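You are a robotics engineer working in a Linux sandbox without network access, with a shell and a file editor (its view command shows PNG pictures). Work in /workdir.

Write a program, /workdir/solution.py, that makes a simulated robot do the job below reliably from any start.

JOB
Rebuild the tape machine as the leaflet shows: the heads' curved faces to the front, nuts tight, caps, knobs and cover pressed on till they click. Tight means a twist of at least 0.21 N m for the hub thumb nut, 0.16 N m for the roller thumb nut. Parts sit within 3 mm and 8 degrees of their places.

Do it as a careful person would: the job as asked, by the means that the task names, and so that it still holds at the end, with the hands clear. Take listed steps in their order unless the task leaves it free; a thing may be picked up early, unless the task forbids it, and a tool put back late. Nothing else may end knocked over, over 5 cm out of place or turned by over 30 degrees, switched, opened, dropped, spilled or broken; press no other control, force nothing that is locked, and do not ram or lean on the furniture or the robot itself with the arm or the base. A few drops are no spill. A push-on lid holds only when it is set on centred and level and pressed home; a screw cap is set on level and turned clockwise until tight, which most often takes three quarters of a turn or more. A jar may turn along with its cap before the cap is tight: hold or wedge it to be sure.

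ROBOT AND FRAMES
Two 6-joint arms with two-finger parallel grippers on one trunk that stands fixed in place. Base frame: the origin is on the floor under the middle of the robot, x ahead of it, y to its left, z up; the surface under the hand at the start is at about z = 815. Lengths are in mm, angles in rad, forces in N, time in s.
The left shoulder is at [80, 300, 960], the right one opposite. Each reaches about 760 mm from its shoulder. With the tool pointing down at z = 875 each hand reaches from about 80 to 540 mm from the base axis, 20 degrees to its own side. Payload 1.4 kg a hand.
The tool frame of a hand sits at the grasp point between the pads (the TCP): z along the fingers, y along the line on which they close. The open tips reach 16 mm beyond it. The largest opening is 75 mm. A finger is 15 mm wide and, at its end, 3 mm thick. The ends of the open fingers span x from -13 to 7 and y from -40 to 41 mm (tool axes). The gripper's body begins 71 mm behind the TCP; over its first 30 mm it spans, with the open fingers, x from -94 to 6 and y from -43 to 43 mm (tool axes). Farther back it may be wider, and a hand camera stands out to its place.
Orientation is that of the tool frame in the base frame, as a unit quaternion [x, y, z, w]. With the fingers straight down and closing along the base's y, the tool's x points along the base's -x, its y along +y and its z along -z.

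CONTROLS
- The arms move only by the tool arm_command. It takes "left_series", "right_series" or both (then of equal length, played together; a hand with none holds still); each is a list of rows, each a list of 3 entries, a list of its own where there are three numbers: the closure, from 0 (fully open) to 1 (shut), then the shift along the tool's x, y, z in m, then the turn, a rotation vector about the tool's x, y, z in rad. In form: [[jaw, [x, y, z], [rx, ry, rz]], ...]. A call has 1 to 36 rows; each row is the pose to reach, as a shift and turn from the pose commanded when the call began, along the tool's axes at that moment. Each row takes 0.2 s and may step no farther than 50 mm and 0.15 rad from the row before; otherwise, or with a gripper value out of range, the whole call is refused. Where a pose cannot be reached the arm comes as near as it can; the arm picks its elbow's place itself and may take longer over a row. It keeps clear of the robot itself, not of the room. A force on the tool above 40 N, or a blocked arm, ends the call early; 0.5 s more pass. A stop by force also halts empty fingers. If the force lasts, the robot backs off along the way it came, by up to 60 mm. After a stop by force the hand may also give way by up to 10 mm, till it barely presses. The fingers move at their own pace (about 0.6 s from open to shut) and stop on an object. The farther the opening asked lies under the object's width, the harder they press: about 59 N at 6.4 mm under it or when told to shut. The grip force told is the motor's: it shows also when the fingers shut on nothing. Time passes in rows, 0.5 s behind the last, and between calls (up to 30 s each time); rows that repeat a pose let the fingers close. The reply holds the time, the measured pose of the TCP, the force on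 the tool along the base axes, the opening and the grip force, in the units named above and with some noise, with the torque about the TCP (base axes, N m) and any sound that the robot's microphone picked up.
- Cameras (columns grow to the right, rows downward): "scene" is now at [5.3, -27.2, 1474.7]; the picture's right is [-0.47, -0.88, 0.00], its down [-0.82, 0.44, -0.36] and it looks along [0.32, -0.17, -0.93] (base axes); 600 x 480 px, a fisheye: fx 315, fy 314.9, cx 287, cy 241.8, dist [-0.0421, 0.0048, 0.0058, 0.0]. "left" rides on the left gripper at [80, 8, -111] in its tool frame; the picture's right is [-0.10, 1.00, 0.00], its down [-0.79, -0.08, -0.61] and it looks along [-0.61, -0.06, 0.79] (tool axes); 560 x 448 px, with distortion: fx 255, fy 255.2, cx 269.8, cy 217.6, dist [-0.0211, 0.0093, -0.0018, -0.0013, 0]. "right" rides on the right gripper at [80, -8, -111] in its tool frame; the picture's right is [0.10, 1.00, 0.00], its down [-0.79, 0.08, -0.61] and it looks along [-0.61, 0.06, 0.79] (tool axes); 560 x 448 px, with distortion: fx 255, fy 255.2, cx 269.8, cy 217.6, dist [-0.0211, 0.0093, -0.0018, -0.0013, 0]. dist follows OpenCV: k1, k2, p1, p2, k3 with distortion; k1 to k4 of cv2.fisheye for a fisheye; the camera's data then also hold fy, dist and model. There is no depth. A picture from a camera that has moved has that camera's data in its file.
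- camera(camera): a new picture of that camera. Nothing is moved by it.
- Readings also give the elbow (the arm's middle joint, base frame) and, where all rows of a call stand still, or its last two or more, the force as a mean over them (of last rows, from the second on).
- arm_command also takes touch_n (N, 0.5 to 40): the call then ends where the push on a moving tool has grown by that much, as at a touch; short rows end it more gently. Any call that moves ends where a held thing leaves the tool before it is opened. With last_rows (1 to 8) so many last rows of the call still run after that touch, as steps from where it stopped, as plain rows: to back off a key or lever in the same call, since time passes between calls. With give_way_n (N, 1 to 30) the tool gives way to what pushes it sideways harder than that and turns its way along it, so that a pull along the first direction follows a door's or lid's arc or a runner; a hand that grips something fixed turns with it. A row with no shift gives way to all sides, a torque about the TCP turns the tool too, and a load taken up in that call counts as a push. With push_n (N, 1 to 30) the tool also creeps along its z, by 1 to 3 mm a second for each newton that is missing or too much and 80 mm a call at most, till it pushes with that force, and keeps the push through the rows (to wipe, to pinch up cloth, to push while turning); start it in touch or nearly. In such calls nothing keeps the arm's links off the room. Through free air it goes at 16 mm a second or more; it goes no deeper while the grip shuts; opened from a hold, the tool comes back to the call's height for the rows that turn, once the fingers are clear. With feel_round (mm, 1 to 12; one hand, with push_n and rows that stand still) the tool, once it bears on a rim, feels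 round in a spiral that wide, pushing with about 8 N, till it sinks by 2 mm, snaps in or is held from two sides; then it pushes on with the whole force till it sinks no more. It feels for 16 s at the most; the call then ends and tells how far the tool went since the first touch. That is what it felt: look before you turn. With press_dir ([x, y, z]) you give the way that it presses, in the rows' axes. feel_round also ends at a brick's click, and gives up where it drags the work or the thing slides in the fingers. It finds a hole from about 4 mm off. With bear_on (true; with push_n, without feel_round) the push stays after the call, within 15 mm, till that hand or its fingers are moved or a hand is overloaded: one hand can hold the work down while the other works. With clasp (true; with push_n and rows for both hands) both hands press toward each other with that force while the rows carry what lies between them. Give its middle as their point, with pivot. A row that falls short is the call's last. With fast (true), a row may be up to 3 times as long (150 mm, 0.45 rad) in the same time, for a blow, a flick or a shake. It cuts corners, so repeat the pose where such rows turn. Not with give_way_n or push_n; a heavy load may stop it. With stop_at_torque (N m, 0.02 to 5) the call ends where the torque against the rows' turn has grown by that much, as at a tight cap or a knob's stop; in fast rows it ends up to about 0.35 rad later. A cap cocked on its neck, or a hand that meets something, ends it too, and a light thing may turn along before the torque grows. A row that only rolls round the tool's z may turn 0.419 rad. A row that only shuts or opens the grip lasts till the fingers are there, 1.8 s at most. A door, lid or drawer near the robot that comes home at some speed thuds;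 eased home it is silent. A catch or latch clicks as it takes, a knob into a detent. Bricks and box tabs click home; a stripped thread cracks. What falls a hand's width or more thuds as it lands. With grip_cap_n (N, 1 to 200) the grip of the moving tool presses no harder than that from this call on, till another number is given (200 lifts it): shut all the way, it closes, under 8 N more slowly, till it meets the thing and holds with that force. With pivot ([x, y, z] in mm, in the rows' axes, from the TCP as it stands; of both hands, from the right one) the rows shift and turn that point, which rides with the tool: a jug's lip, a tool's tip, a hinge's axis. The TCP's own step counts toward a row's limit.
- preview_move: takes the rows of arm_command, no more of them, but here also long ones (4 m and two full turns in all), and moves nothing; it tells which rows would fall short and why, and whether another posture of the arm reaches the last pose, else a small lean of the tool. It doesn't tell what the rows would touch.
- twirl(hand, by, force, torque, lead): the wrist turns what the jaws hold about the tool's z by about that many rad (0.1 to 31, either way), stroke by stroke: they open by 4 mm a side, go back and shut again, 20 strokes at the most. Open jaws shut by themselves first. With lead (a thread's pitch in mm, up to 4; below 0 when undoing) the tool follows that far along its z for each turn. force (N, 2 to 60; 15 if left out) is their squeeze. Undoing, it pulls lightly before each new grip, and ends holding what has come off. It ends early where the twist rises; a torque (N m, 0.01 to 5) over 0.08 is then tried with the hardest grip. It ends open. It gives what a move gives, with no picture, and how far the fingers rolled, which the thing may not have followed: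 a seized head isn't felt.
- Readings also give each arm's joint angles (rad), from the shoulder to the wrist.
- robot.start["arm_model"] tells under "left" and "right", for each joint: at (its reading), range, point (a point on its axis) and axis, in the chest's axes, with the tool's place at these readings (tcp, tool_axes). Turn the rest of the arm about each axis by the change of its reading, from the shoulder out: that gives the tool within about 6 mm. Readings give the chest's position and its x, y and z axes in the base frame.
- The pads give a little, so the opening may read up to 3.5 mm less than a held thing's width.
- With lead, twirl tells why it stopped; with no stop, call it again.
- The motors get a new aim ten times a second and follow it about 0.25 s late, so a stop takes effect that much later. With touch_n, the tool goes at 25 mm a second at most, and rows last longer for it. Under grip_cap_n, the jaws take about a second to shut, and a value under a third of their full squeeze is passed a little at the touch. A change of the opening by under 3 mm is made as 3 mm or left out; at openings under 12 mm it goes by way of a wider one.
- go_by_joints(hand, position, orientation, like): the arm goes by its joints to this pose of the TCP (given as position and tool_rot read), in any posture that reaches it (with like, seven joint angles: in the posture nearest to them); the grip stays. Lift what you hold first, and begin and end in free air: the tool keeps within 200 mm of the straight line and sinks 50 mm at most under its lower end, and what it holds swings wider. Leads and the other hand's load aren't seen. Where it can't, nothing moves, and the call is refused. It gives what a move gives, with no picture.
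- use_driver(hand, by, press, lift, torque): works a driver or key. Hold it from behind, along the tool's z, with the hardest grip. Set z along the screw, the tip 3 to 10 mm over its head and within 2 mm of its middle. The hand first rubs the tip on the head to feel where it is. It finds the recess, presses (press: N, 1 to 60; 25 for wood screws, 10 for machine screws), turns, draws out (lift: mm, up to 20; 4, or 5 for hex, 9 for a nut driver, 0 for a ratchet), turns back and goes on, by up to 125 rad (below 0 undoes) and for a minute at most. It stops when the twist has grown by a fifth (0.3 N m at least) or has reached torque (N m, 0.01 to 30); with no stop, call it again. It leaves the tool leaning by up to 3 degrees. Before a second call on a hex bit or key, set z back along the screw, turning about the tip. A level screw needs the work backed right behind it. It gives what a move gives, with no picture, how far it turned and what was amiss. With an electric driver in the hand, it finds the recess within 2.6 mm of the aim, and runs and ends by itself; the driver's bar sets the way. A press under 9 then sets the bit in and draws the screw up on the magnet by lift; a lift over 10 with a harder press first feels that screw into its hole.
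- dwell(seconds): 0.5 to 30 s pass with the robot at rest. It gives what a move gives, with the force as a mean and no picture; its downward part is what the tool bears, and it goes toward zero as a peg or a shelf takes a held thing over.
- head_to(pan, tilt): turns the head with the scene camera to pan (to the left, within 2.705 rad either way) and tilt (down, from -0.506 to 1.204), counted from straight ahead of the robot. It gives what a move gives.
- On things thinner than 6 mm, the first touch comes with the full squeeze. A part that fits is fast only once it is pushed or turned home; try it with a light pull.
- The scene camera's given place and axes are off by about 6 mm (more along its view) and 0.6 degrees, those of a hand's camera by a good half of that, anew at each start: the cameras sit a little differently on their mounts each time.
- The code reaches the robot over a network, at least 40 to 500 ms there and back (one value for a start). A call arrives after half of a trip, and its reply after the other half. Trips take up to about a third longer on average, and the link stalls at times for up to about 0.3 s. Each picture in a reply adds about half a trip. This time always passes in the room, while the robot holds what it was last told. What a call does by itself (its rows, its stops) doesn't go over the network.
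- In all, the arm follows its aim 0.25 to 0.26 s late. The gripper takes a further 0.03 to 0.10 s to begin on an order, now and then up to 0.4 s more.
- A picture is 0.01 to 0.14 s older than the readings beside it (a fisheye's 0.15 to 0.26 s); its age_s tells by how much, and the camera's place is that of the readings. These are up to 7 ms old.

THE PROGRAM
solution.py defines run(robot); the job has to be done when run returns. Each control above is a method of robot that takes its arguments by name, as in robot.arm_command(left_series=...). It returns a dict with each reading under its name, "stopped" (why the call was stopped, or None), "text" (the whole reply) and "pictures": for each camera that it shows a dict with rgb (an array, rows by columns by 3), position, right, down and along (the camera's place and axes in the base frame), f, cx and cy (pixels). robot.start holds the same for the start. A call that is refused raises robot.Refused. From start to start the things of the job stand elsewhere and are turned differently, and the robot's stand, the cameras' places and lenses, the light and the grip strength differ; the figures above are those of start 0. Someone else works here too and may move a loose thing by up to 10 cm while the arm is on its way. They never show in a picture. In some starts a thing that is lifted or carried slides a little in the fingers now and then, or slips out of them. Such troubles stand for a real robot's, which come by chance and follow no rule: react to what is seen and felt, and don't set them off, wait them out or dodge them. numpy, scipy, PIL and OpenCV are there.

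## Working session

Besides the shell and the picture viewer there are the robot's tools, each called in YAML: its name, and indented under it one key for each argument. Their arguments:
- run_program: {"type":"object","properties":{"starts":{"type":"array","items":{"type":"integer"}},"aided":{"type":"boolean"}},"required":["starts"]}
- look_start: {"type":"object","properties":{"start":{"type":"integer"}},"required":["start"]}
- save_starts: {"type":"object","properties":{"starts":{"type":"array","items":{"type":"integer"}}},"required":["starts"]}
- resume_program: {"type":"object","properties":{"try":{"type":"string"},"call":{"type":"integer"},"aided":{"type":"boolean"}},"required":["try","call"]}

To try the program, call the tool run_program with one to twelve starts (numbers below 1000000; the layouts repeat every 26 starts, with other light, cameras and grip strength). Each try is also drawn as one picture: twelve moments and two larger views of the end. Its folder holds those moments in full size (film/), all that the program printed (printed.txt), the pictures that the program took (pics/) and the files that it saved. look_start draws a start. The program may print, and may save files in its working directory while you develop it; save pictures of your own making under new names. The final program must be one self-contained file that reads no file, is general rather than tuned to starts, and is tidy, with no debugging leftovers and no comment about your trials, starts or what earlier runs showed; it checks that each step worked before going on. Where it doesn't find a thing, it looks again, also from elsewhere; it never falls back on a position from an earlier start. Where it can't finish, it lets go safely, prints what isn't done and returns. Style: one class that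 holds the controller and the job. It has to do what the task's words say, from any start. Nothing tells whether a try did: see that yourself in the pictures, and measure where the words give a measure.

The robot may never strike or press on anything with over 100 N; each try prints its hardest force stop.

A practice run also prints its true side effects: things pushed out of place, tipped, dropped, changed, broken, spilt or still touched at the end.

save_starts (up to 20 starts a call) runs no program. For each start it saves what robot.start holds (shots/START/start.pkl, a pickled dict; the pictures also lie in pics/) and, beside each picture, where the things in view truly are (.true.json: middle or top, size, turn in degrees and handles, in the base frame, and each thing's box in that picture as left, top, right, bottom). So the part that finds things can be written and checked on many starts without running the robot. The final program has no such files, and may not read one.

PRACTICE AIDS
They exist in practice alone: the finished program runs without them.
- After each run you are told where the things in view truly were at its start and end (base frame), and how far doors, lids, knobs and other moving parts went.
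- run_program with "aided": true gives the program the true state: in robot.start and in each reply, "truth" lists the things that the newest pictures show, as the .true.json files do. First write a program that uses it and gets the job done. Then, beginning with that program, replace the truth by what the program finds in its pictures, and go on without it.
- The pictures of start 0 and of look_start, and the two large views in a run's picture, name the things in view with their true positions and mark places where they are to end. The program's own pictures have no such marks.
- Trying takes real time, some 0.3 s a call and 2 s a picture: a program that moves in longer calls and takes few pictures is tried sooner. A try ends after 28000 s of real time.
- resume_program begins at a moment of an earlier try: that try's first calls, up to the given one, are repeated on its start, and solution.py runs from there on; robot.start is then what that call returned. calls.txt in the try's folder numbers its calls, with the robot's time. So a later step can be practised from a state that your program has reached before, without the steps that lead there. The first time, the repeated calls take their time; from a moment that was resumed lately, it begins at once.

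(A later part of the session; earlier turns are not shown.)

```bash
cd /workdir/dev; cat src/10_head.py src/20_geom.py
```

```text
"""Rebuild the tape machine as its leaflet shows.

Everything is worked out in the deck's frame: origin in the middle of the top panel, x to the back, y to the left,
z up, lengths in mm.  The cameras find their own poses from the deck's edges; those poses calibrate the arms, and the
same pictures tell where a part stands or how it sits in the fingers.
"""
from types import SimpleNamespace as Record

import cv2
import numpy as np
from scipy.ndimage import gaussian_filter1d
from scipy.spatial.transform import Rotation

HANDS = ("left", "right")
UP = np.array([0.0, 0.0, 1.0])

# The machine.
PANEL_HEIGHT = 810.0
TABLE = -70.0
DECK_HALF = np.array([125.0, 200.0])
POSTS = [  # x, y, radius, height
    (55, 115, 4, 51), (55, -115, 4, 51), (-45, 155, 4, 31.5), (-45, -155, 4, 31.5),
    (-98, 125, 3, 15), (-98, 70, 3, 15), (-28, -88, 4, 27), (-66, -94, 4, 35)]

# The arms.
FULL_OPENING = 75.0
CAMERA_MOUNTS = {"left": (80.2, 8.2, -110.2, -0.4958, -0.5474, 1.6025),
                 "right": (80.2, -8.2, -110.2, -0.5332, -0.4838, 1.4165)}
ARM_ERRORS = np.r_[[12.0] * 3, [0.03] * 3,               # shoulder's place and turn
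                   [0.03] * 6,                           # joint zeros
                   [0.006] * 4,                          # sag under the arm's weight
                   [2.5] * 3, [0.005] * 3,               # camera on its mount
                   [0.7] * 3]                            # link lengths
JOINT_PLAY = np.array([0.0012, 0.0008, 0.0008, 0.0015, 0.0015, 0.002])


# ---------------------------------------------------------------------------------------------------------- geometry

def unit(v):
    return v / (np.linalg.norm(v, axis=-1, keepdims=True) + 1e-12)


def wrap(angle):
    return (angle + np.pi) % (2 * np.pi) - np.pi


def vectors(*coordinates):
    return np.stack(np.broadcast_arrays(*coordinates), -1).astype(float)


def about(axis, angle):
    """Rotation matrices about the x (0), y (1) or z (2) axis."""
    angle = np.asarray(angle, float)
    matrix = np.zeros(angle.shape + (3, 3))
    i, j = (axis + 1) % 3, (axis + 2) % 3
    matrix[..., axis, axis] = 1
    matrix[..., i, i] = matrix[..., j, j] = np.cos(angle)
    matrix[..., j, i], matrix[..., i, j] = np.sin(angle), -np.sin(angle)
    return matrix


def pose(place=(0, 0, 0), axes=np.eye(3)):
    place, axes = np.asarray(place, float), np.asarray(axes, float)
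    matrix = np.zeros(np.broadcast_shapes(place.shape[:-1], axes.shape[:-2]) + (4, 4))
    matrix[..., :3, :3], matrix[..., :3, 3], matrix[..., 3, 3] = axes, place, 1
    return matrix


def inverse(frame):
    axes = np.swapaxes(frame[..., :3, :3], -1, -2)
    return pose(-(axes @ frame[..., :3, 3:])[..., 0], axes)


def carried(frame, points):
    """Points given in a frame, in the coordinates that the frame itself is given in."""
    return points @ np.swapaxes(frame[..., :3, :3], -1, -2) + frame[..., None, :3, 3]


def raised(frame, height):
    return pose(np.multiply.outer(height, UP)) @ frame


def from_twist(twist):
    twist = np.asarray(twist, float)
    axes = Rotation.from_rotvec(twist[..., 3:].reshape(-1, 3)).as_matrix()
    return pose(twist[..., :3], axes.reshape(twist.shape[:-1] + (3, 3)))


def to_twist(frame):
    turn = Rotation.from_matrix(frame[..., :3, :3].reshape(-1, 3, 3)).as_rotvec()
    return np.concatenate([frame[..., :3, 3], turn.reshape(frame.shape[:-2] + (3,))], -1)


def between(first, last, shares):
    """Poses on the straight way from one pose to another."""
    return first @ from_twist(np.multiply.outer(shares, to_twist(inverse(first) @ last)))


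def tool_axes(heading, pitch):
    """Fingers down, then tipped by pitch toward heading; they close on a level line."""
    return about(2, heading) @ about(1, np.pi - np.asarray(pitch))


def heading_of(frame):
    return np.arctan2(frame[..., 1, 0], frame[..., 0, 0])


def circle(count):
    angle = np.arange(count) * 2 * np.pi / count
    return vectors(np.cos(angle), np.sin(angle), 0)


# -------------------------------------------------------------------------------------------------------- kinematics
# An arm's angles are: swing, shoulder, elbow, wrist pitch, wrist yaw, roll.

def arm_frames(arm, angles, stretch=np.zeros(3)):
    """The tool's pose, and the places of shoulder, elbow and the two wrist joints, in the base frame."""
    swing = about(2, angles[..., 0])
    slopes = np.cumsum(angles[..., 1:4], -1)
    joints = [arm.foot + swing[..., 0] * arm.shoulder]
    for i, sense in enumerate((1, 1, -1)):
        link = swing @ about(1, slopes[..., i])
        joints.append(joints[-1] + link[..., 2] * sense * (arm.links[i] + stretch[..., i, None]))
    axes = link @ about(0, angles[..., 4]) @ about(2, angles[..., 5]) @ about(1, np.pi)
    return pose(joints[-1] + axes @ arm.hand_offset, axes), np.stack(joints, -2)


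def arm_angles(arm, tool):
    """The angles that bring the tool to a pose, or as near as the stretched arm gets."""
    wrist = tool[..., :3, 3] - tool[..., :3, :3] @ arm.hand_offset - arm.foot
    swing = np.arctan2(wrist[..., 1], wrist[..., 0])
    axes = about(2, -swing) @ tool[..., :3, :3] @ about(1, np.pi)
    slope = np.arctan2(axes[..., 0, 2], axes[..., 2, 2])
    upper, fore, last = arm.links
    out = np.hypot(wrist[..., 0], wrist[..., 1]) - arm.shoulder + last * np.sin(slope)
    high = wrist[..., 2] + last * np.cos(slope)
    elbow = np.arccos(np.clip((out ** 2 + high ** 2 - upper ** 2 - fore ** 2) / (2 * upper * fore), -1, 1))
    shoulder = np.arctan2(out, high) - np.arctan2(fore * np.sin(elbow), upper + fore * np.cos(elbow))
    return np.stack([swing, shoulder, elbow, slope - shoulder - elbow, -np.arcsin(np.clip(axes[..., 1, 2], -1, 1)),
                     np.arctan2(axes[..., 1, 0], axes[..., 1, 1])], -1)


def angle_errors(angles, errors):
    """How far the joints truly stand from their readings: zero offsets, and sag by the levers of the arm's weight."""
    upper, fore, wrist = np.moveaxis(np.sin(np.cumsum(angles[..., 1:4], -1)), -1, 0)
    at_wrist = -2.0 * wrist
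    at_elbow = at_wrist + 4.5 * fore
    at_yaw = -np.sin(angles[..., 4]) * np.sqrt(1 - wrist ** 2)
    return errors[..., 6:12] + vectors(0, errors[..., 12] * 0.4 * (at_elbow + 8 * upper - 8),
                                       errors[..., 13] * 0.6 * (at_elbow - 4), errors[..., 14] * at_wrist,
                                       errors[..., 15] * at_yaw, 0)


def arm_base(arm, errors):
    return arm.base @ pose(arm.foot) @ from_twist(errors[..., :6]) @ pose(-arm.foot)


def true_tool(arm, angles, errors=None):
    """The tool's pose in the deck's frame when the joints read these angles."""
    errors = arm.errors if errors is None else errors
    return arm_base(arm, errors) @ arm_frames(arm, angles + angle_errors(angles, errors), errors[..., 22:25])[0]


def angles_for(arm, tool):
    """The joint readings at which the tool truly has this pose."""
    model = Record(**{**vars(arm), "links": arm.links + arm.errors[22:25]})
    true = arm_angles(model, inverse(arm_base(arm, arm.errors)) @ tool)
    return true - angle_errors(true - angle_errors(true, arm.errors), arm.errors)


def joint_room(arm, angles):
    """How far the nearest joint is from the end of its range."""
    return np.minimum(angles - arm.limits[0], arm.limits[1] - angles).min(-1)
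```

```bash
cd /workdir/dev; cat src/30_cam.py src/40_models.py
```

```text
# ----------------------------------------------------------------------------------------------------------- cameras

def pixels(view, points):
    """Where points given in the camera's own frame appear in its picture."""
    x, y, z = np.moveaxis(points, -1, 0)
    k = view.distortion
    if view.fisheye:
        radius = np.hypot(x, y) + 1e-9
        angle = np.arctan2(radius, z)
        scale = angle * np.polyval([k[3], k[2], k[1], k[0], 1], angle ** 2) / radius
        return np.stack([x * scale, y * scale], -1) * view.focal + view.centre
    depth = np.maximum(z, np.hypot(x, y) / 3 + 1e-9)
    x, y = x / depth, y / depth
    r2 = x * x + y * y
    scale = 1 + r2 * (k[0] + r2 * (k[1] + r2 * k[4]))
    return np.stack([x * scale + 2 * k[2] * x * y + k[3] * (r2 + 2 * x * x),
                     y * scale + 2 * k[3] * x * y + k[2] * (r2 + 2 * y * y)], -1) * view.focal + view.centre


def project(view, points):
    return pixels(view, (points - view.pose[:3, 3]) @ view.pose[:3, :3])


def sample(image, spots):
    spots = spots.astype(np.float32)
    return cv2.remap(image, spots[..., 0], spots[..., 1], cv2.INTER_LINEAR, borderMode=cv2.BORDER_CONSTANT)


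def in_sight(view, points, hidden=None):
    spots = np.round(project(view, points)).astype(int)
    rows, columns = view.image.shape[:2]
    inside = (spots > 3).all(-1) & (spots < (columns - 4, rows - 4)).all(-1)
    hidden = view.hidden if hidden is None else hidden
    return inside & (hidden[np.clip(spots[..., 1], 0, rows - 1), np.clip(spots[..., 0], 0, columns - 1)] == 0)


def outlines(view, bodies, margin=0):
    """A mask of what convex bodies, each given by its corners, cover in the picture."""
    mask = np.zeros(view.image.shape[:2], np.uint8)
    for corners in bodies:
        if ((corners - view.pose[:3, 3]) @ view.pose[:3, 2]).max() > 0:
            hull = cv2.convexHull(np.round(project(view, corners) * 8).astype(np.int32))
            cv2.fillConvexPoly(mask, hull, 1, shift=3)
    return cv2.dilate(mask, cv2.getStructuringElement(cv2.MORPH_ELLIPSE, (2 * margin + 1,) * 2))


def plan_grid(low, high, step, height):
    return vectors(np.arange(low[0], high[0], step)[:, None], np.arange(low[1], high[1], step)[None], height)


# ------------------------------------------------------------------------------------------------------ edge fitting
# An edge sample is a row of: place (3), direction along the edge (3), direction to its outer side (3), the weights of
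# red, green and blue in what rises toward that side (3; all 0: any change of colour), and 1 for a thin dark line.

def edge_samples(places, along, outward, colour=(0, 0, 0), line=0):
    columns = [np.broadcast_to(np.asarray(c, float), np.shape(places)) for c in (places, along, outward, colour)]
    return np.column_stack(columns + [np.full(len(places), line)])


def straight_edge(first, last, count, outward, colour=(0, 0, 0)):
    first, last = np.array(first, float), np.array(last, float)
    return edge_samples(first + np.outer((np.arange(count) + 0.5) / count, last - first), unit(last - first),
                        outward, colour)


def deck_edges(eye):
    """The edges of the deck that are seen from a place."""
    red, blue, grey, cool = (1, 0, 0), (0, 0, 1), np.array([0.3, 0.5, 0.2]), (-1, 0, 1)
    edges = [straight_edge((124.3, -182, 0), (124.3, 182, 0), 60, (-1, 0, 0), red),
             straight_edge((-124.7, -182, 0), (-124.7, 182, 0), 60, (1, 0, 0), red)]
    blocks = [(-40.1, 0, 16.93, 49.94, 0, 3.56, blue)]
    for side in (1, -1):
        blocks += [(59.9, side * 29.94, 17.24, 27.27, 0, 3.69, grey), (59.96, side * 29.94, 15.15, 25.2, 2.71, 2.71, -grey)]
        for y, near, far, count, sense, colour in ((187.52, 0, 1.44, 40, -1, blue), (199.64, 1.44, TABLE, 20, 1, cool)):
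            z = near if side * eye[1] < y else far
            edges.append(straight_edge((-120, side * y, z), (120, side * y, z), count, (0, side * sense, 0), colour))
        ring = circle(40)
        edges.append(edge_samples(ring * 35.83 + (55, side * 115, 0), np.cross(ring, UP), ring, grey, 1))
    for x, y, deep, wide, foot, top, colour in blocks:
        for side in (1, -1):
            z = foot if side * (eye[0] - x) > deep else top
            edges.append(straight_edge((x + side * deep, y - wide + 2.5, z), (x + side * deep, y + wide - 2.5, z),
                                       int(wide / 2.4), (side, 0, 0), colour))
            z = foot if side * (eye[1] - y) > wide else top
            edges.append(straight_edge((x - deep + 2.5, y + side * wide, z), (x + deep - 2.5, y + side * wide, z),
                                       int(deep / 2.1), (0, side, 0), colour))
    return np.vstack(edges)


def edges_in_picture(view, edges, frame):
    """The samples' pixels and outward normals, for edges given in a frame."""
    spots, ahead, outside = (project(view, carried(frame, edges[:, :3] + step))
                             for step in (0, 0.3 * edges[:, 3:6], 0.3 * edges[:, 6:9]))
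    normals = unit(ahead - spots)[:, ::-1] * (-1, 1)
    return spots, normals * np.where(((outside - spots) * normals).sum(1) < 0, -1, 1)[:, None]


def seek_edges(view, edges, spots, normals, reach):
    """Along each normal: how far off the edge lies, in pixels, and how strong it is."""
    steps = np.arange(-reach - 3, reach + 3.01, 0.5)
    lines = spots[:, None] + steps[:, None] * normals[:, None]
    across = (normals[:, ::-1] * (-1, 1))[:, None]
    profile = sum(sample(view.image, lines + k * across) for k in (-1, 0, 1)) / 3
    level = gaussian_filter1d(profile.mean(2), 5, axis=1) + 15
    slope = gaussian_filter1d(profile, 1.4, axis=1, order=1) * 6
    colour = edges[:, None, 9:12]
    response = np.where(colour.any(2), (slope * colour).sum(2), np.sqrt((slope ** 2).mean(2)))
    groove = gaussian_filter1d((profile * colour).sum(2), 1.6, axis=1, order=2) * 60
    response, steps = (np.where(edges[:, 12:] > 0, groove, response) / level)[:, 5:-5], steps[6:-6]
    before, here, after = response[:, :-2], response[:, 1:-1], response[:, 2:]
    peak = (here >= before) & (here > after)
    best = np.argmax(np.where(peak, np.minimum(here, 0.5) * np.exp(-(steps / reach) ** 2), -1), 1)
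    before, here, after, peak = (a[np.arange(len(best)), best] for a in (before, here, after, peak))
    return steps[best] + 0.25 * np.clip((before - after) / np.minimum(before - 2 * here + after, -1e-6), -1, 1), here * peak


def fit_edges(view, edges_for, frame_for, spread, start=None, hidden=None, reaches=(8, 5, 3, 2)):
    """Fit parameters, expected at 0 with a covariance of spread, so that a body's edges lie on those in the picture.

    frame_for gives the body's pose for parameters; edges_for gives its edges for the camera's place in its frame.
    """
    prior = np.linalg.inv(spread)
    values = np.zeros(len(prior)) if start is None else np.array(start, float)
    nudges = np.sqrt(np.diag(spread)) * 1e-3
    fit = Record(values=values, spread=spread, hits=0, seen=0, share=0.0, information=0 * prior)
    for reach in reaches:
        frame = frame_for(values)
        edges = edges_for((inverse(frame) @ view.pose)[:3, 3])
        edges = edges[in_sight(view, carried(frame, edges[:, :3]), hidden)]
        if len(edges) < 8:
            return fit
        spots, normals = edges_in_picture(view, edges, frame)
        offsets, strengths = seek_edges(view, edges, spots, normals, reach)
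        found = spots + offsets[:, None] * normals
        for _ in range(4):
            trials = values + np.vstack([0 * nudges, np.diag(nudges)])
            misses = ((found - project(view, carried(frame_for(trials), edges[:, :3]))) * normals).sum(-1)
            slopes = (misses[0] - misses[1:]) / nudges[:, None]
            weights = (strengths > 0.1) / (1 + (misses[0] / max(0.6, reach / 2 - 0.5)) ** 2) ** 2 / 0.6 ** 2
            information = (slopes * weights) @ slopes.T
            values = values + np.linalg.solve(information + prior, slopes @ (weights * misses[0]) - prior @ values)
    hits = int(((np.abs(misses[0]) < 1) & (strengths > 0.1)).sum())
    return Record(values=values, spread=np.linalg.inv(information + prior), hits=hits, seen=len(edges),
                  share=hits / len(edges), information=information)


def search_edges(view, edges, frame_for, spread):
    """A first guess for fit_edges when the body may be far from where it is expected."""
    edges = edges[(edges[:, 12] == 0) & in_sight(view, carried(frame_for(np.zeros(len(spread))), edges[:, :3]), 0 * view.hidden)]
    best = np.zeros((1, len(spread)))
    if len(edges) < 8:
        return best[0]
    edges = edges[::1 + len(edges) // 200]
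    normals = edges_in_picture(view, edges, frame_for(best[0]))[1]
    random = np.random.default_rng(0)
    for blur, scale, count, kept in ((4, 1.1, 4000, 30), (3, 0.4, 2500, 15), (2, 0.2, 1500, 5), (1.3, 0.08, 800, 1)):
        image = cv2.GaussianBlur(view.image, (0, 0), blur)
        gain = (view.hidden == 0)[..., None] * blur * 0.3 / (image.mean(2, keepdims=True) + 15)
        trials = best[random.integers(len(best), size=count)]
        trials = trials + scale * random.normal(size=trials.shape) @ np.linalg.cholesky(spread).T
        spots = project(view, carried(frame_for(trials), edges[:, :3]))
        right, down = ((sample((cv2.Sobel(image, -1, *order) * gain).astype(np.float32), spots) * edges[:, 9:12]).sum(2)
                       for order in ((1, 0), (0, 1)))
        match = right * normals[:, 0] + down * normals[:, 1] - 1.5 * np.abs(right * normals[:, 1] - down * normals[:, 0])
        best = trials[np.argsort(-np.clip(match, 0, 0.6).sum(1))[:kept]]
    return best[0]


def gripper_bodies(opening):
    half = opening / 2
    bodies = [np.array([(x, y, z) for x in (-94, 6) for y in (-52, 52) for z in (-71, -150)], float)]
    for s in (1, -1):
        bodies.append(np.array([(7, s * half, 17), (-13, s * half, 17), (7, s * (half + 4), 17), (2, s * half, -75),
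                                (2, s * (half + 30), -65), (-60, s * half, -75), (-60, s * (half + 30), -75)], float))
    return bodies
```

```bash
cd /workdir/dev; cat src/50_class.py; cat build.py harness.py lib.py e2.py mont.py
```

```text
class TapeMachineJob:
    """The controller of both arms and the job they do."""

    def __init__(self, robot):
        self.robot = robot
        self.arms = {hand: self.describe_arm(hand) for hand in HANDS}
        self.parts = []
        self.fixtures = []
        self.deck = None
        self.note_readings(robot.start)
        for arm in self.arms.values():
            arm.aim = arm.reading

    # ------------------------------------------------------------------------------------------------------ readings

    def describe_arm(self, hand):
        start = self.robot.start
        model = start["arm_model"][hand]
        used = [0, 1, 3, 4, 5, 6]
        points = np.array(model["point"])[used] + start["chest position"]
        axes = unit(np.array(model["axis"])[used])
        tool = pose(np.add(model["tcp"], start["chest position"]),
                    Rotation.from_matrix(np.transpose(model["tool_axes"])).as_matrix())
        wrist = points[4] + axes[4] * ((points[5] - points[4]) @ axes[4])
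        arm = Record(hand=hand, side=1 if hand == "left" else -1, foot=np.r_[points[0, :2], points[1, 2]],
                     shoulder=np.linalg.norm((points[1] - points[0])[:2]),
                     links=np.linalg.norm(np.diff([*points[1:4], wrist], axis=0), axis=1),
                     hand_offset=(tool[:3, 3] - wrist) @ tool[:3, :3], mount=from_twist(CAMERA_MOUNTS[hand]),
                     base=pose((0, 0, -PANEL_HEIGHT)), errors=0 * ARM_ERRORS, spread=np.diag(ARM_ERRORS ** 2),
                     sightings=[], finger_sightings=[], jaw=FULL_OPENING, load=None)
        senses = np.sign([axes[0, 2], 1, 1, 1, axes[4] @ np.cross(axes[3], points[3] - wrist), -axes[5] @ tool[:3, 2]])
        ends = np.array(model["range"])[used].T - np.array(model["at"])[used]
        arm.limits = np.sort(arm_angles(arm, tool) + senses * ends, axis=0)
        return arm

    def note_readings(self, reply):
        for hand, arm in self.arms.items():
            arm.reading = pose(reply[hand + "_position"], Rotation.from_quat(reply[hand + "_tool_rot"]).as_matrix())
            arm.angles = arm_angles(arm, arm.reading)
            arm.opening = reply[hand + "_gripper_width"]
            arm.force = np.array(reply[hand + "_contact_force"])
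        return reply

    @staticmethod
    def tool(arm):
        return true_tool(arm, arm.angles)

    # -------------------------------------------------------------------------------------------------------- motion

    def send(self, arm, aims, **options):
        """Play poses of the base frame, one a row."""
        for first in range(0, len(aims), 36):
            rows = aims[first:first + 36]
            series = [[float(1 - arm.jaw / FULL_OPENING), (twist[:3] / 1000).tolist(), twist[3:].tolist()]
                      for twist in to_twist(inverse(arm.aim) @ rows)]
            reply = self.note_readings(self.robot.arm_command(**{arm.hand + "_series": series}, **options))
            arm.aim = rows[-1]
            if reply["stopped"] or set(options) - {"grip_cap_n"}:
                arm.aim = arm.reading
            if reply["stopped"]:
                break
        return reply

    def follow(self, arm, path, pace=45.0, **options):
        """Run through joint angles, given close together, at up to pace mm a row, easing in and out."""
        aims = np.concatenate([[arm.aim], arm_frames(arm, path)[0]])
        steps = to_twist(inverse(aims[:-1]) @ aims[1:])
        costs = np.maximum(np.linalg.norm(steps[:, :3], axis=1) / pace, np.linalg.norm(steps[:, 3:], axis=1) / 0.14)
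        covered = np.r_[0, np.cumsum(costs + 1e-9)]
        speeds = np.r_[0.5, np.ones(max(0, int(np.ceil(covered[-1] - 1.35)))), 0.6, 0.25]
        marks = np.interp(np.cumsum(speeds) / speeds.sum() * covered[-1], covered, np.arange(len(covered)))
        index = np.minimum(marks.astype(int), len(steps) - 1)
        return self.send(arm, aims[index] @ from_twist(steps[index] * (marks - index)[:, None]), **options)

    def move_straight(self, arm, goal, pace=25.0, **options):
        here = true_tool(arm, arm_angles(arm, arm.aim))
        return self.follow(arm, angles_for(arm, between(here, goal, np.linspace(0.1, 1, 10))), pace, **options)

    def move_joints(self, arm, *stops):
        stops = [arm_angles(arm, arm.aim), *stops]
        return self.follow(arm, np.vstack([np.linspace(a, b, 25)[1:] for a, b in zip(stops, stops[1:])]))

    def set_jaw(self, arm, opening, **options):
        arm.jaw = float(np.clip(opening, 0, FULL_OPENING))
        return self.send(arm, np.array([arm.aim] * 2), **options)

    @staticmethod
    def parking_angles(arm):
        return arm_angles(arm, pose(arm.foot + about(2, 1.45 * arm.side) @ (250, 0, 35), tool_axes(1.45 * arm.side, 0)))

    # ------------------------------------------------------------------------------------------ pictures, calibration

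    def take_picture(self, camera):
        picture = self.robot.camera(camera=camera)["pictures"][camera]
        axes = Rotation.from_matrix(np.transpose([picture["right"], picture["down"], picture["along"]])).as_matrix()
        image = np.asarray(picture["rgb"], np.float32)
        return Record(image=image, told=pose(picture["position"], axes), hidden=np.zeros(image.shape[:2], np.uint8),
                      focal=np.array([picture["f"], picture.get("fy", picture["f"])]),
                      centre=np.array([picture["cx"], picture["cy"]]), fisheye=picture.get("model") == "fisheye",
                      distortion=np.array(picture.get("dist", np.zeros(5)), float), located=False, arm=None)

    @staticmethod
    def camera_pose(arm, angles, errors):
        return true_tool(arm, angles, errors) @ pose(errors[..., 16:19]) @ arm.mount @ from_twist(
            errors[..., 16:22] * (0, 0, 0, 1, 1, 1))

    def camera_slopes(self, arm, angles):
        """The camera's poses at these readings, and how each moves with each of the arm's errors."""
        nudges = np.vstack([0 * ARM_ERRORS, np.diag(ARM_ERRORS * 1e-3)])
        poses = self.camera_pose(arm, angles[:, None], arm.errors + nudges)
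        slopes = to_twist(inverse(poses[:, :1]) @ poses[:, 1:]) / (ARM_ERRORS * 1e-3)[:, None]
        return poses[:, 0], np.swapaxes(slopes, 1, 2)

    @staticmethod
    def play_spread(slopes):
        by_play = slopes[..., 6:12] * JOINT_PLAY
        return by_play @ np.swapaxes(by_play, -1, -2) + np.diag([0.2] * 3 + [0.0007] * 3) ** 2

    def calibrate(self, arm):
        """Fit the arm's errors to all the camera poses that the deck has shown."""
        angles, seen, spreads = map(np.array, zip(*arm.sightings))
        for _ in range(3):
            poses, slopes = self.camera_slopes(arm, angles)
            misses = to_twist(inverse(poses) @ seen)
            weights = np.linalg.inv(spreads + self.play_spread(slopes))
            weights /= 1 + (np.einsum("ni,nij,nj->n", misses, weights, misses) * (len(angles) > 6) / 40)[:, None, None]
            information = np.diag(ARM_ERRORS ** -2.0) + np.einsum("nia,nij,njb->ab", slopes, weights, slopes)
            pull = np.einsum("nia,nij,nj->a", slopes, weights, misses) - arm.errors / ARM_ERRORS ** 2
            for shift, weight in arm.finger_sightings:
                information[16:19, 16:19] += weight
                pull[16:19] += weight @ (shift - arm.errors[16:19])
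            arm.spread = np.linalg.inv(information)
            arm.errors = arm.errors + arm.spread @ pull

    def locate(self, view, spread):
        """Correct a view's pose by the deck's edges.  Returns the fit, or None where too little of the deck shows."""
        def deck_for(twist):
            return view.pose @ inverse(from_twist(twist)) @ inverse(view.pose)

        start = None
        if np.sqrt(np.trace(spread[3:, 3:])) + np.sqrt(np.trace(spread[:3, :3])) / 400 > 0.03:
            start = search_edges(view, deck_edges(view.pose[:3, 3]), deck_for, spread)
        fit = fit_edges(view, deck_edges, deck_for, spread * 4, start)
        if fit.hits < 60 or fit.share < 0.6:
            return None
        view.pose, view.located = view.pose @ from_twist(fit.values), True
        return fit

    def look(self, arm):
        """A picture from a hand, with the camera's and the tool's true poses."""
        view = self.take_picture(arm.hand)
        angles = arm_angles(arm, view.told @ inverse(arm.mount))
        (view.pose,), (slopes,) = self.camera_slopes(arm, angles[None])
        view.arm, view.tool = arm, true_tool(arm, angles)
        view.gripper = outlines(view, [carried(view.tool, body) for body in gripper_bodies(arm.opening)], 3)
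        view.hidden = view.gripper | outlines(view, self.things_in_the_way(view), 3)
        expected = view.pose
        fit = self.locate(view, slopes @ arm.spread @ slopes.T + self.play_spread(slopes))
        if fit:
            view.tool = view.pose @ inverse(expected) @ view.tool
            arm.sightings.append((angles, view.pose, np.linalg.inv(fit.information + np.diag([1e-3] * 3 + [10] * 3))))
            self.calibrate(arm)
        view.angles, view.fit = angles, fit
        return view

    def look_with_head(self, pan, tilt):
        self.note_readings(self.robot.head_to(pan=float(pan), tilt=float(tilt)))
        self.note_readings(self.robot.dwell(seconds=0.5))
        view = self.take_picture("scene")
        view.pose = view.told if self.deck is None else inverse(self.deck) @ view.told
        return view

    def find_deck(self):
        """Look about for the machine and make its frame the frame of all work."""
        pattern = np.full((76, 116, 3), (55, 100, 140), np.float32)
        for colour, x, y, deep, wide in (((130, 80, 55), 0, 0, 125, 200), ((170, 168, 155), 0, 0, 125, 188),
                                         ((170, 125, 25), -40, 0, 17, 50), ((235, 230, 190), 60, 0, 15, 55)):
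            pattern[round(38 + (x - deep) / 4):round(38 + (x + deep) / 4),
                    round(58 + (y - wide) / 4):round(58 + (y + wide) / 4)] = colour
        for pan, tilt in ((0, 0.95), (0.5, 0.95), (-0.5, 0.95), (0, 0.6)):
            view = self.look_with_head(pan, tilt)
            grid, matches = plan_grid((0, -800), (1000, 800), 4, PANEL_HEIGHT), []
            for turn in np.arange(-0.6, 0.61, 0.04):
                points = grid @ about(2, turn).T
                match = cv2.matchTemplate(sample(view.image, project(view, points)), pattern, cv2.TM_CCOEFF_NORMED)
                row, column = np.unravel_index(np.argmax(match), match.shape)
                matches.append((match.max(), pose(points[row + 38, column + 58], about(2, turn))))
            view.pose = inverse(max(matches, key=lambda match: match[0])[1]) @ view.told
            if self.locate(view, np.diag([8] * 3 + [0.015] * 3) ** 2):
                deck = view.told @ inverse(view.pose)
                self.deck = pose(deck[:3, 3], about(2, heading_of(deck)))
                for arm in self.arms.values():
                    arm.base = inverse(self.deck)
                return view
        raise RuntimeError("the tape machine was not found")

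import sys,glob,os
d=os.path.dirname(os.path.abspath(__file__))
def source(): return ''.join(open(f).read() for f in sorted(glob.glob(d+'/src/*.py')))
if __name__=='__main__':
    s=source()
    if len(sys.argv)>1: s+=open(d+'/harness.py').read()+open(sys.argv[1]).read()
    compile(s,'solution.py','exec'); open(d+'/../solution.py','w').write(s)

# ===== practice harness (not part of the final program) =====
import pickle, time, traceback
np.set_printoptions(precision=2, suppress=True, linewidth=200)
class Logged:
    def __init__(s, robot):
        s.r, s.start, s.Refused, s.log, s.t = robot, robot.start, robot.Refused, [], 0
        s.add('start', {}, robot.start)
    def add(s, n, k, r):
        r = dict(r); r['pictures'] = {c: {**p, 'rgb': None} for c, p in r.get('pictures', {}).items()}
        s.t = r.get('time', s.t); s.last = r
        s.log.append((n, k, r))
    def __getattr__(s, n):
        def f(**k):
            r = getattr(s.r, n)(**k); s.add(n, k, r); return r
        return f
    def save(s):
        pickle.dump(s.log, open('log.pkl', 'wb'))
_out = []
def say(*a):
    _out.append(' '.join(str(x) for x in a))
def run(robot):
    lg = Logged(robot)
    try:
        experiment(lg)
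    except Exception:
        say(traceback.format_exc()); print(traceback.format_exc()[-400:])
    finally:
        lg.save(); open('out.txt', 'w').write('\n'.join(_out) + '\n')
"""offline: the program's code, plus replay of logged runs"""
import build,pickle,glob,json,os
exec(compile(build.source(),'src','exec'))
np.set_printoptions(precision=2,suppress=True,linewidth=200)
def save(n,rgb): cv2.imwrite(n,np.ascontiguousarray(np.clip(rgb,0,255).astype(np.uint8)[...,::-1]))
def load(run):
    d=f'/workdir/runs/{run}'; L=pickle.load(open(d+'/log.pkl','rb'))
    fs=sorted((f for f in glob.glob(d+'/pics/*.png') if not os.path.basename(f).startswith('000_')),key=lambda f:int(os.path.basename(f).split('_')[0])); i=0
    for n,k,r in L[1:]:
        for c,p in r['pictures'].items():
            p['file']=fs[i]; assert fs[i].endswith(c+'.png'); i+=1
    return L
def rgb(p): return cv2.imread(p['file'])[...,::-1]
class Refused(Exception): pass
class Replay:
    Refused=Refused
    def __init__(s,run): s.L=load(run); s.start=s.L[0][2]; s.i=0; s.t=0; s.log=[]
    def __getattr__(s,n):
        def f(**k):
            s.i+=1
            if s.i>=len(s.L): raise EOFError
            m,kk,r=s.L[s.i]
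            if m!=n: raise EOFError(f'diverged at {s.i}: {m} vs {n}')
            s.t=r.get('time',s.t); s.last=r
            return {**r,'pictures':{c:{**p,'rgb':rgb(p)} for c,p in r['pictures'].items()}}
        return f
def grid(ims,cols):
    H=max(i.shape[0] for i in ims);W=max(i.shape[1] for i in ims)
    M=np.zeros((-(-len(ims)//cols)*H,cols*W,3),np.uint8)
    for k,i in enumerate(ims): M[k//cols*H:k//cols*H+i.shape[0],k%cols*W:k%cols*W+i.shape[1]]=np.clip(i,0,255)
    return M
def experiment(robot):
    J=TapeMachineJob(robot); J.things_in_the_way=lambda v:[]
    for a in J.arms.values(): J.move_joints(a,J.parking_angles(a))
    v=J.find_deck(); say(J.deck[:3,3],heading_of(J.deck))
    for pan in (0.55,-0.55): J.look_with_head(pan,0.95)
    J.look_with_head(0,-0.5)
    for a in J.arms.values():
        f=carried(a.base,a.foot[None])[0]; az=np.arctan2(-f[1],-f[0]); dist=np.hypot(*f[:2])
        for (r,sw,z,pitch,turn),op in zip([(300,0.5*a.side,170,0.0,0),(430,0.45*a.side,150,0.15,0),(430,0,130,0.1,0),(500,az,150,.35,0),(min(dist-30,440),az,110,.1,-.6*a.side),(min(dist-60,400),az,110,-0.1,.6*a.side),(280,az-0.3*a.side,150,-.2,0)],(75,75,75,75,40,0,75)):
            p=np.r_[f[:2]+r*np.array([np.cos(sw),np.sin(sw)]),z]
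            for k in range(10):
                q=angles_for(a,pose(p,tool_axes(sw+turn,pitch+k*.06)))
                if joint_room(a,q)>0.03: break
            else: say('unreachable',p); continue
            a.jaw=op
            J.move_joints(a,q); before=J.tool(a)
            v=J.look(a); d=to_twist(inverse(before)@v.tool)
            say(a.hand,robot.t,'pred err',d[:3],d[3:]*57,v.fit and (v.fit.hits,v.fit.seen))
        say(a.errors/ARM_ERRORS)
        J.move_joints(a,J.parking_angles(a)); J.look(a)
    for pan in (1.3,-1.3): J.look_with_head(pan,0.5)
import sys,cv2,numpy as np
# usage: mont.py out cols scale rot files...
out,cols,scale,r=sys.argv[1],int(sys.argv[2]),float(sys.argv[3]),int(sys.argv[4])
ims=[]
for f in sys.argv[5:]:
    im=cv2.imread(f)
    if r: im=im[::-1,::-1]
    im=cv2.resize(im,None,fx=scale,fy=scale,interpolation=cv2.INTER_CUBIC if scale>1 else cv2.INTER_AREA)
    cv2.putText(im,f.split('/')[-1][:-4],(3,12),0,0.4,(0,255,255),1)
    ims.append(im)
H=max(i.shape[0] for i in ims);W=max(i.shape[1] for i in ims)
rows=-(-len(ims)//cols)
M=np.zeros((rows*H,cols*W,3),np.uint8)
for k,i in enumerate(ims): M[k//cols*H:k//cols*H+i.shape[0],k%cols*W:k%cols*W+i.shape[1]]=i
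cv2.imwrite(out,M)
```

```bash
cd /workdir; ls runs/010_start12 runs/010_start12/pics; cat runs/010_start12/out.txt
```

```text
runs/010_start12:
calls.txt
film
film.png
log.pkl
out.txt
pics
printed.txt
solution.py

runs/010_start12/pics:
000_left.json
000_left.png
000_right.json
000_right.png
000_scene.json
000_scene.png
006_scene.json
006_scene.png
009_scene.json
009_scene.png
012_scene.json
012_scene.png
015_scene.json
015_scene.png
017_left.json
017_left.png
020_left.json
020_left.png
022_left.json
022_left.png
025_left.json
025_left.png
027_left.json
027_left.png
030_left.json
030_left.png
032_left.json
032_left.png
035_left.json
035_left.png
037_right.json
037_right.png
040_right.json
040_right.png
042_right.json
042_right.png
045_right.json
045_right.png
047_right.json
047_right.png
050_right.json
050_right.png
052_right.json
052_right.png
055_right.json
055_right.png
058_scene.json
058_scene.png
061_scene.json
061_scene.png
[426.13 -76.27 824.54] 0.0028093359214235243
left 25.9 pred err [ 0.07 -0.38  0.66] [-0.02  0.05 -0.17] None
left 28.4 pred err [ 0.44 -0.66  0.65] [-0.06  0.12 -0.11] None
left 31.1 pred err [  7.77  -5.42 -18.28] [-1.92 -1.53  1.3 ] (83, 83)
left 34.7 pred err [-2.51 11.64  2.18] [1.24 0.64 0.49] (391, 394)
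left 37.9 pred err [1.25 0.43 0.14] [ 0.02 -0.26 -0.07] (327, 333)
left 41.6 pred err [-2.66 -2.32  0.58] [ 0.56 -0.2   0.29] (319, 326)
left 44.9 pred err [-2.05 -0.21 -1.92] [-0.26 -0.51  0.12] (149, 164)
[ 0.22 -0.35  0.13  0.65  0.17  0.07  0.07 -1.47  0.02  0.41  0.05 -1.3   0.71  0.37  1.15 -0.16  0.9  -1.02 -0.69  0.71 -0.48  0.24 -0.74 -0.2  -0.17]
right 53.7 pred err [  5.27  10.06 -13.16] [-1.17  1.98  3.38] (135, 136)
right 56.3 pred err [ 1.28  0.09 -0.46] [ 0.03  0.07 -0.19] None
right 59.2 pred err [ 4.52 -4.5   2.38] [-0.14  0.89 -0.47] (252, 262)
right 62.5 pred err [ 3.65  0.18 -2.46] [ 0.56  0.09 -0.24] (255, 258)
right 65.4 pred err [-1.78 -2.16 -1.41] [ 0.22  0.51 -0.13] (321, 324)
right 69.0 pred err [ 3.24 -0.23 -0.25] [ 0.51  0.02 -0.44] (369, 373)
right 72.4 pred err [-1.27  0.03 -1.09] [-0.03  0.35 -0.02] (246, 270)
[ 1.41  0.07  0.3  -0.22 -0.28 -0.15 -0.15  0.01  0.19  1.63  0.72 -1.54  0.21  0.41  0.81  0.23  1.74 -1.12 -1.84 -0.73  0.31  0.88 -0.98 -0.68 -0.64]
```

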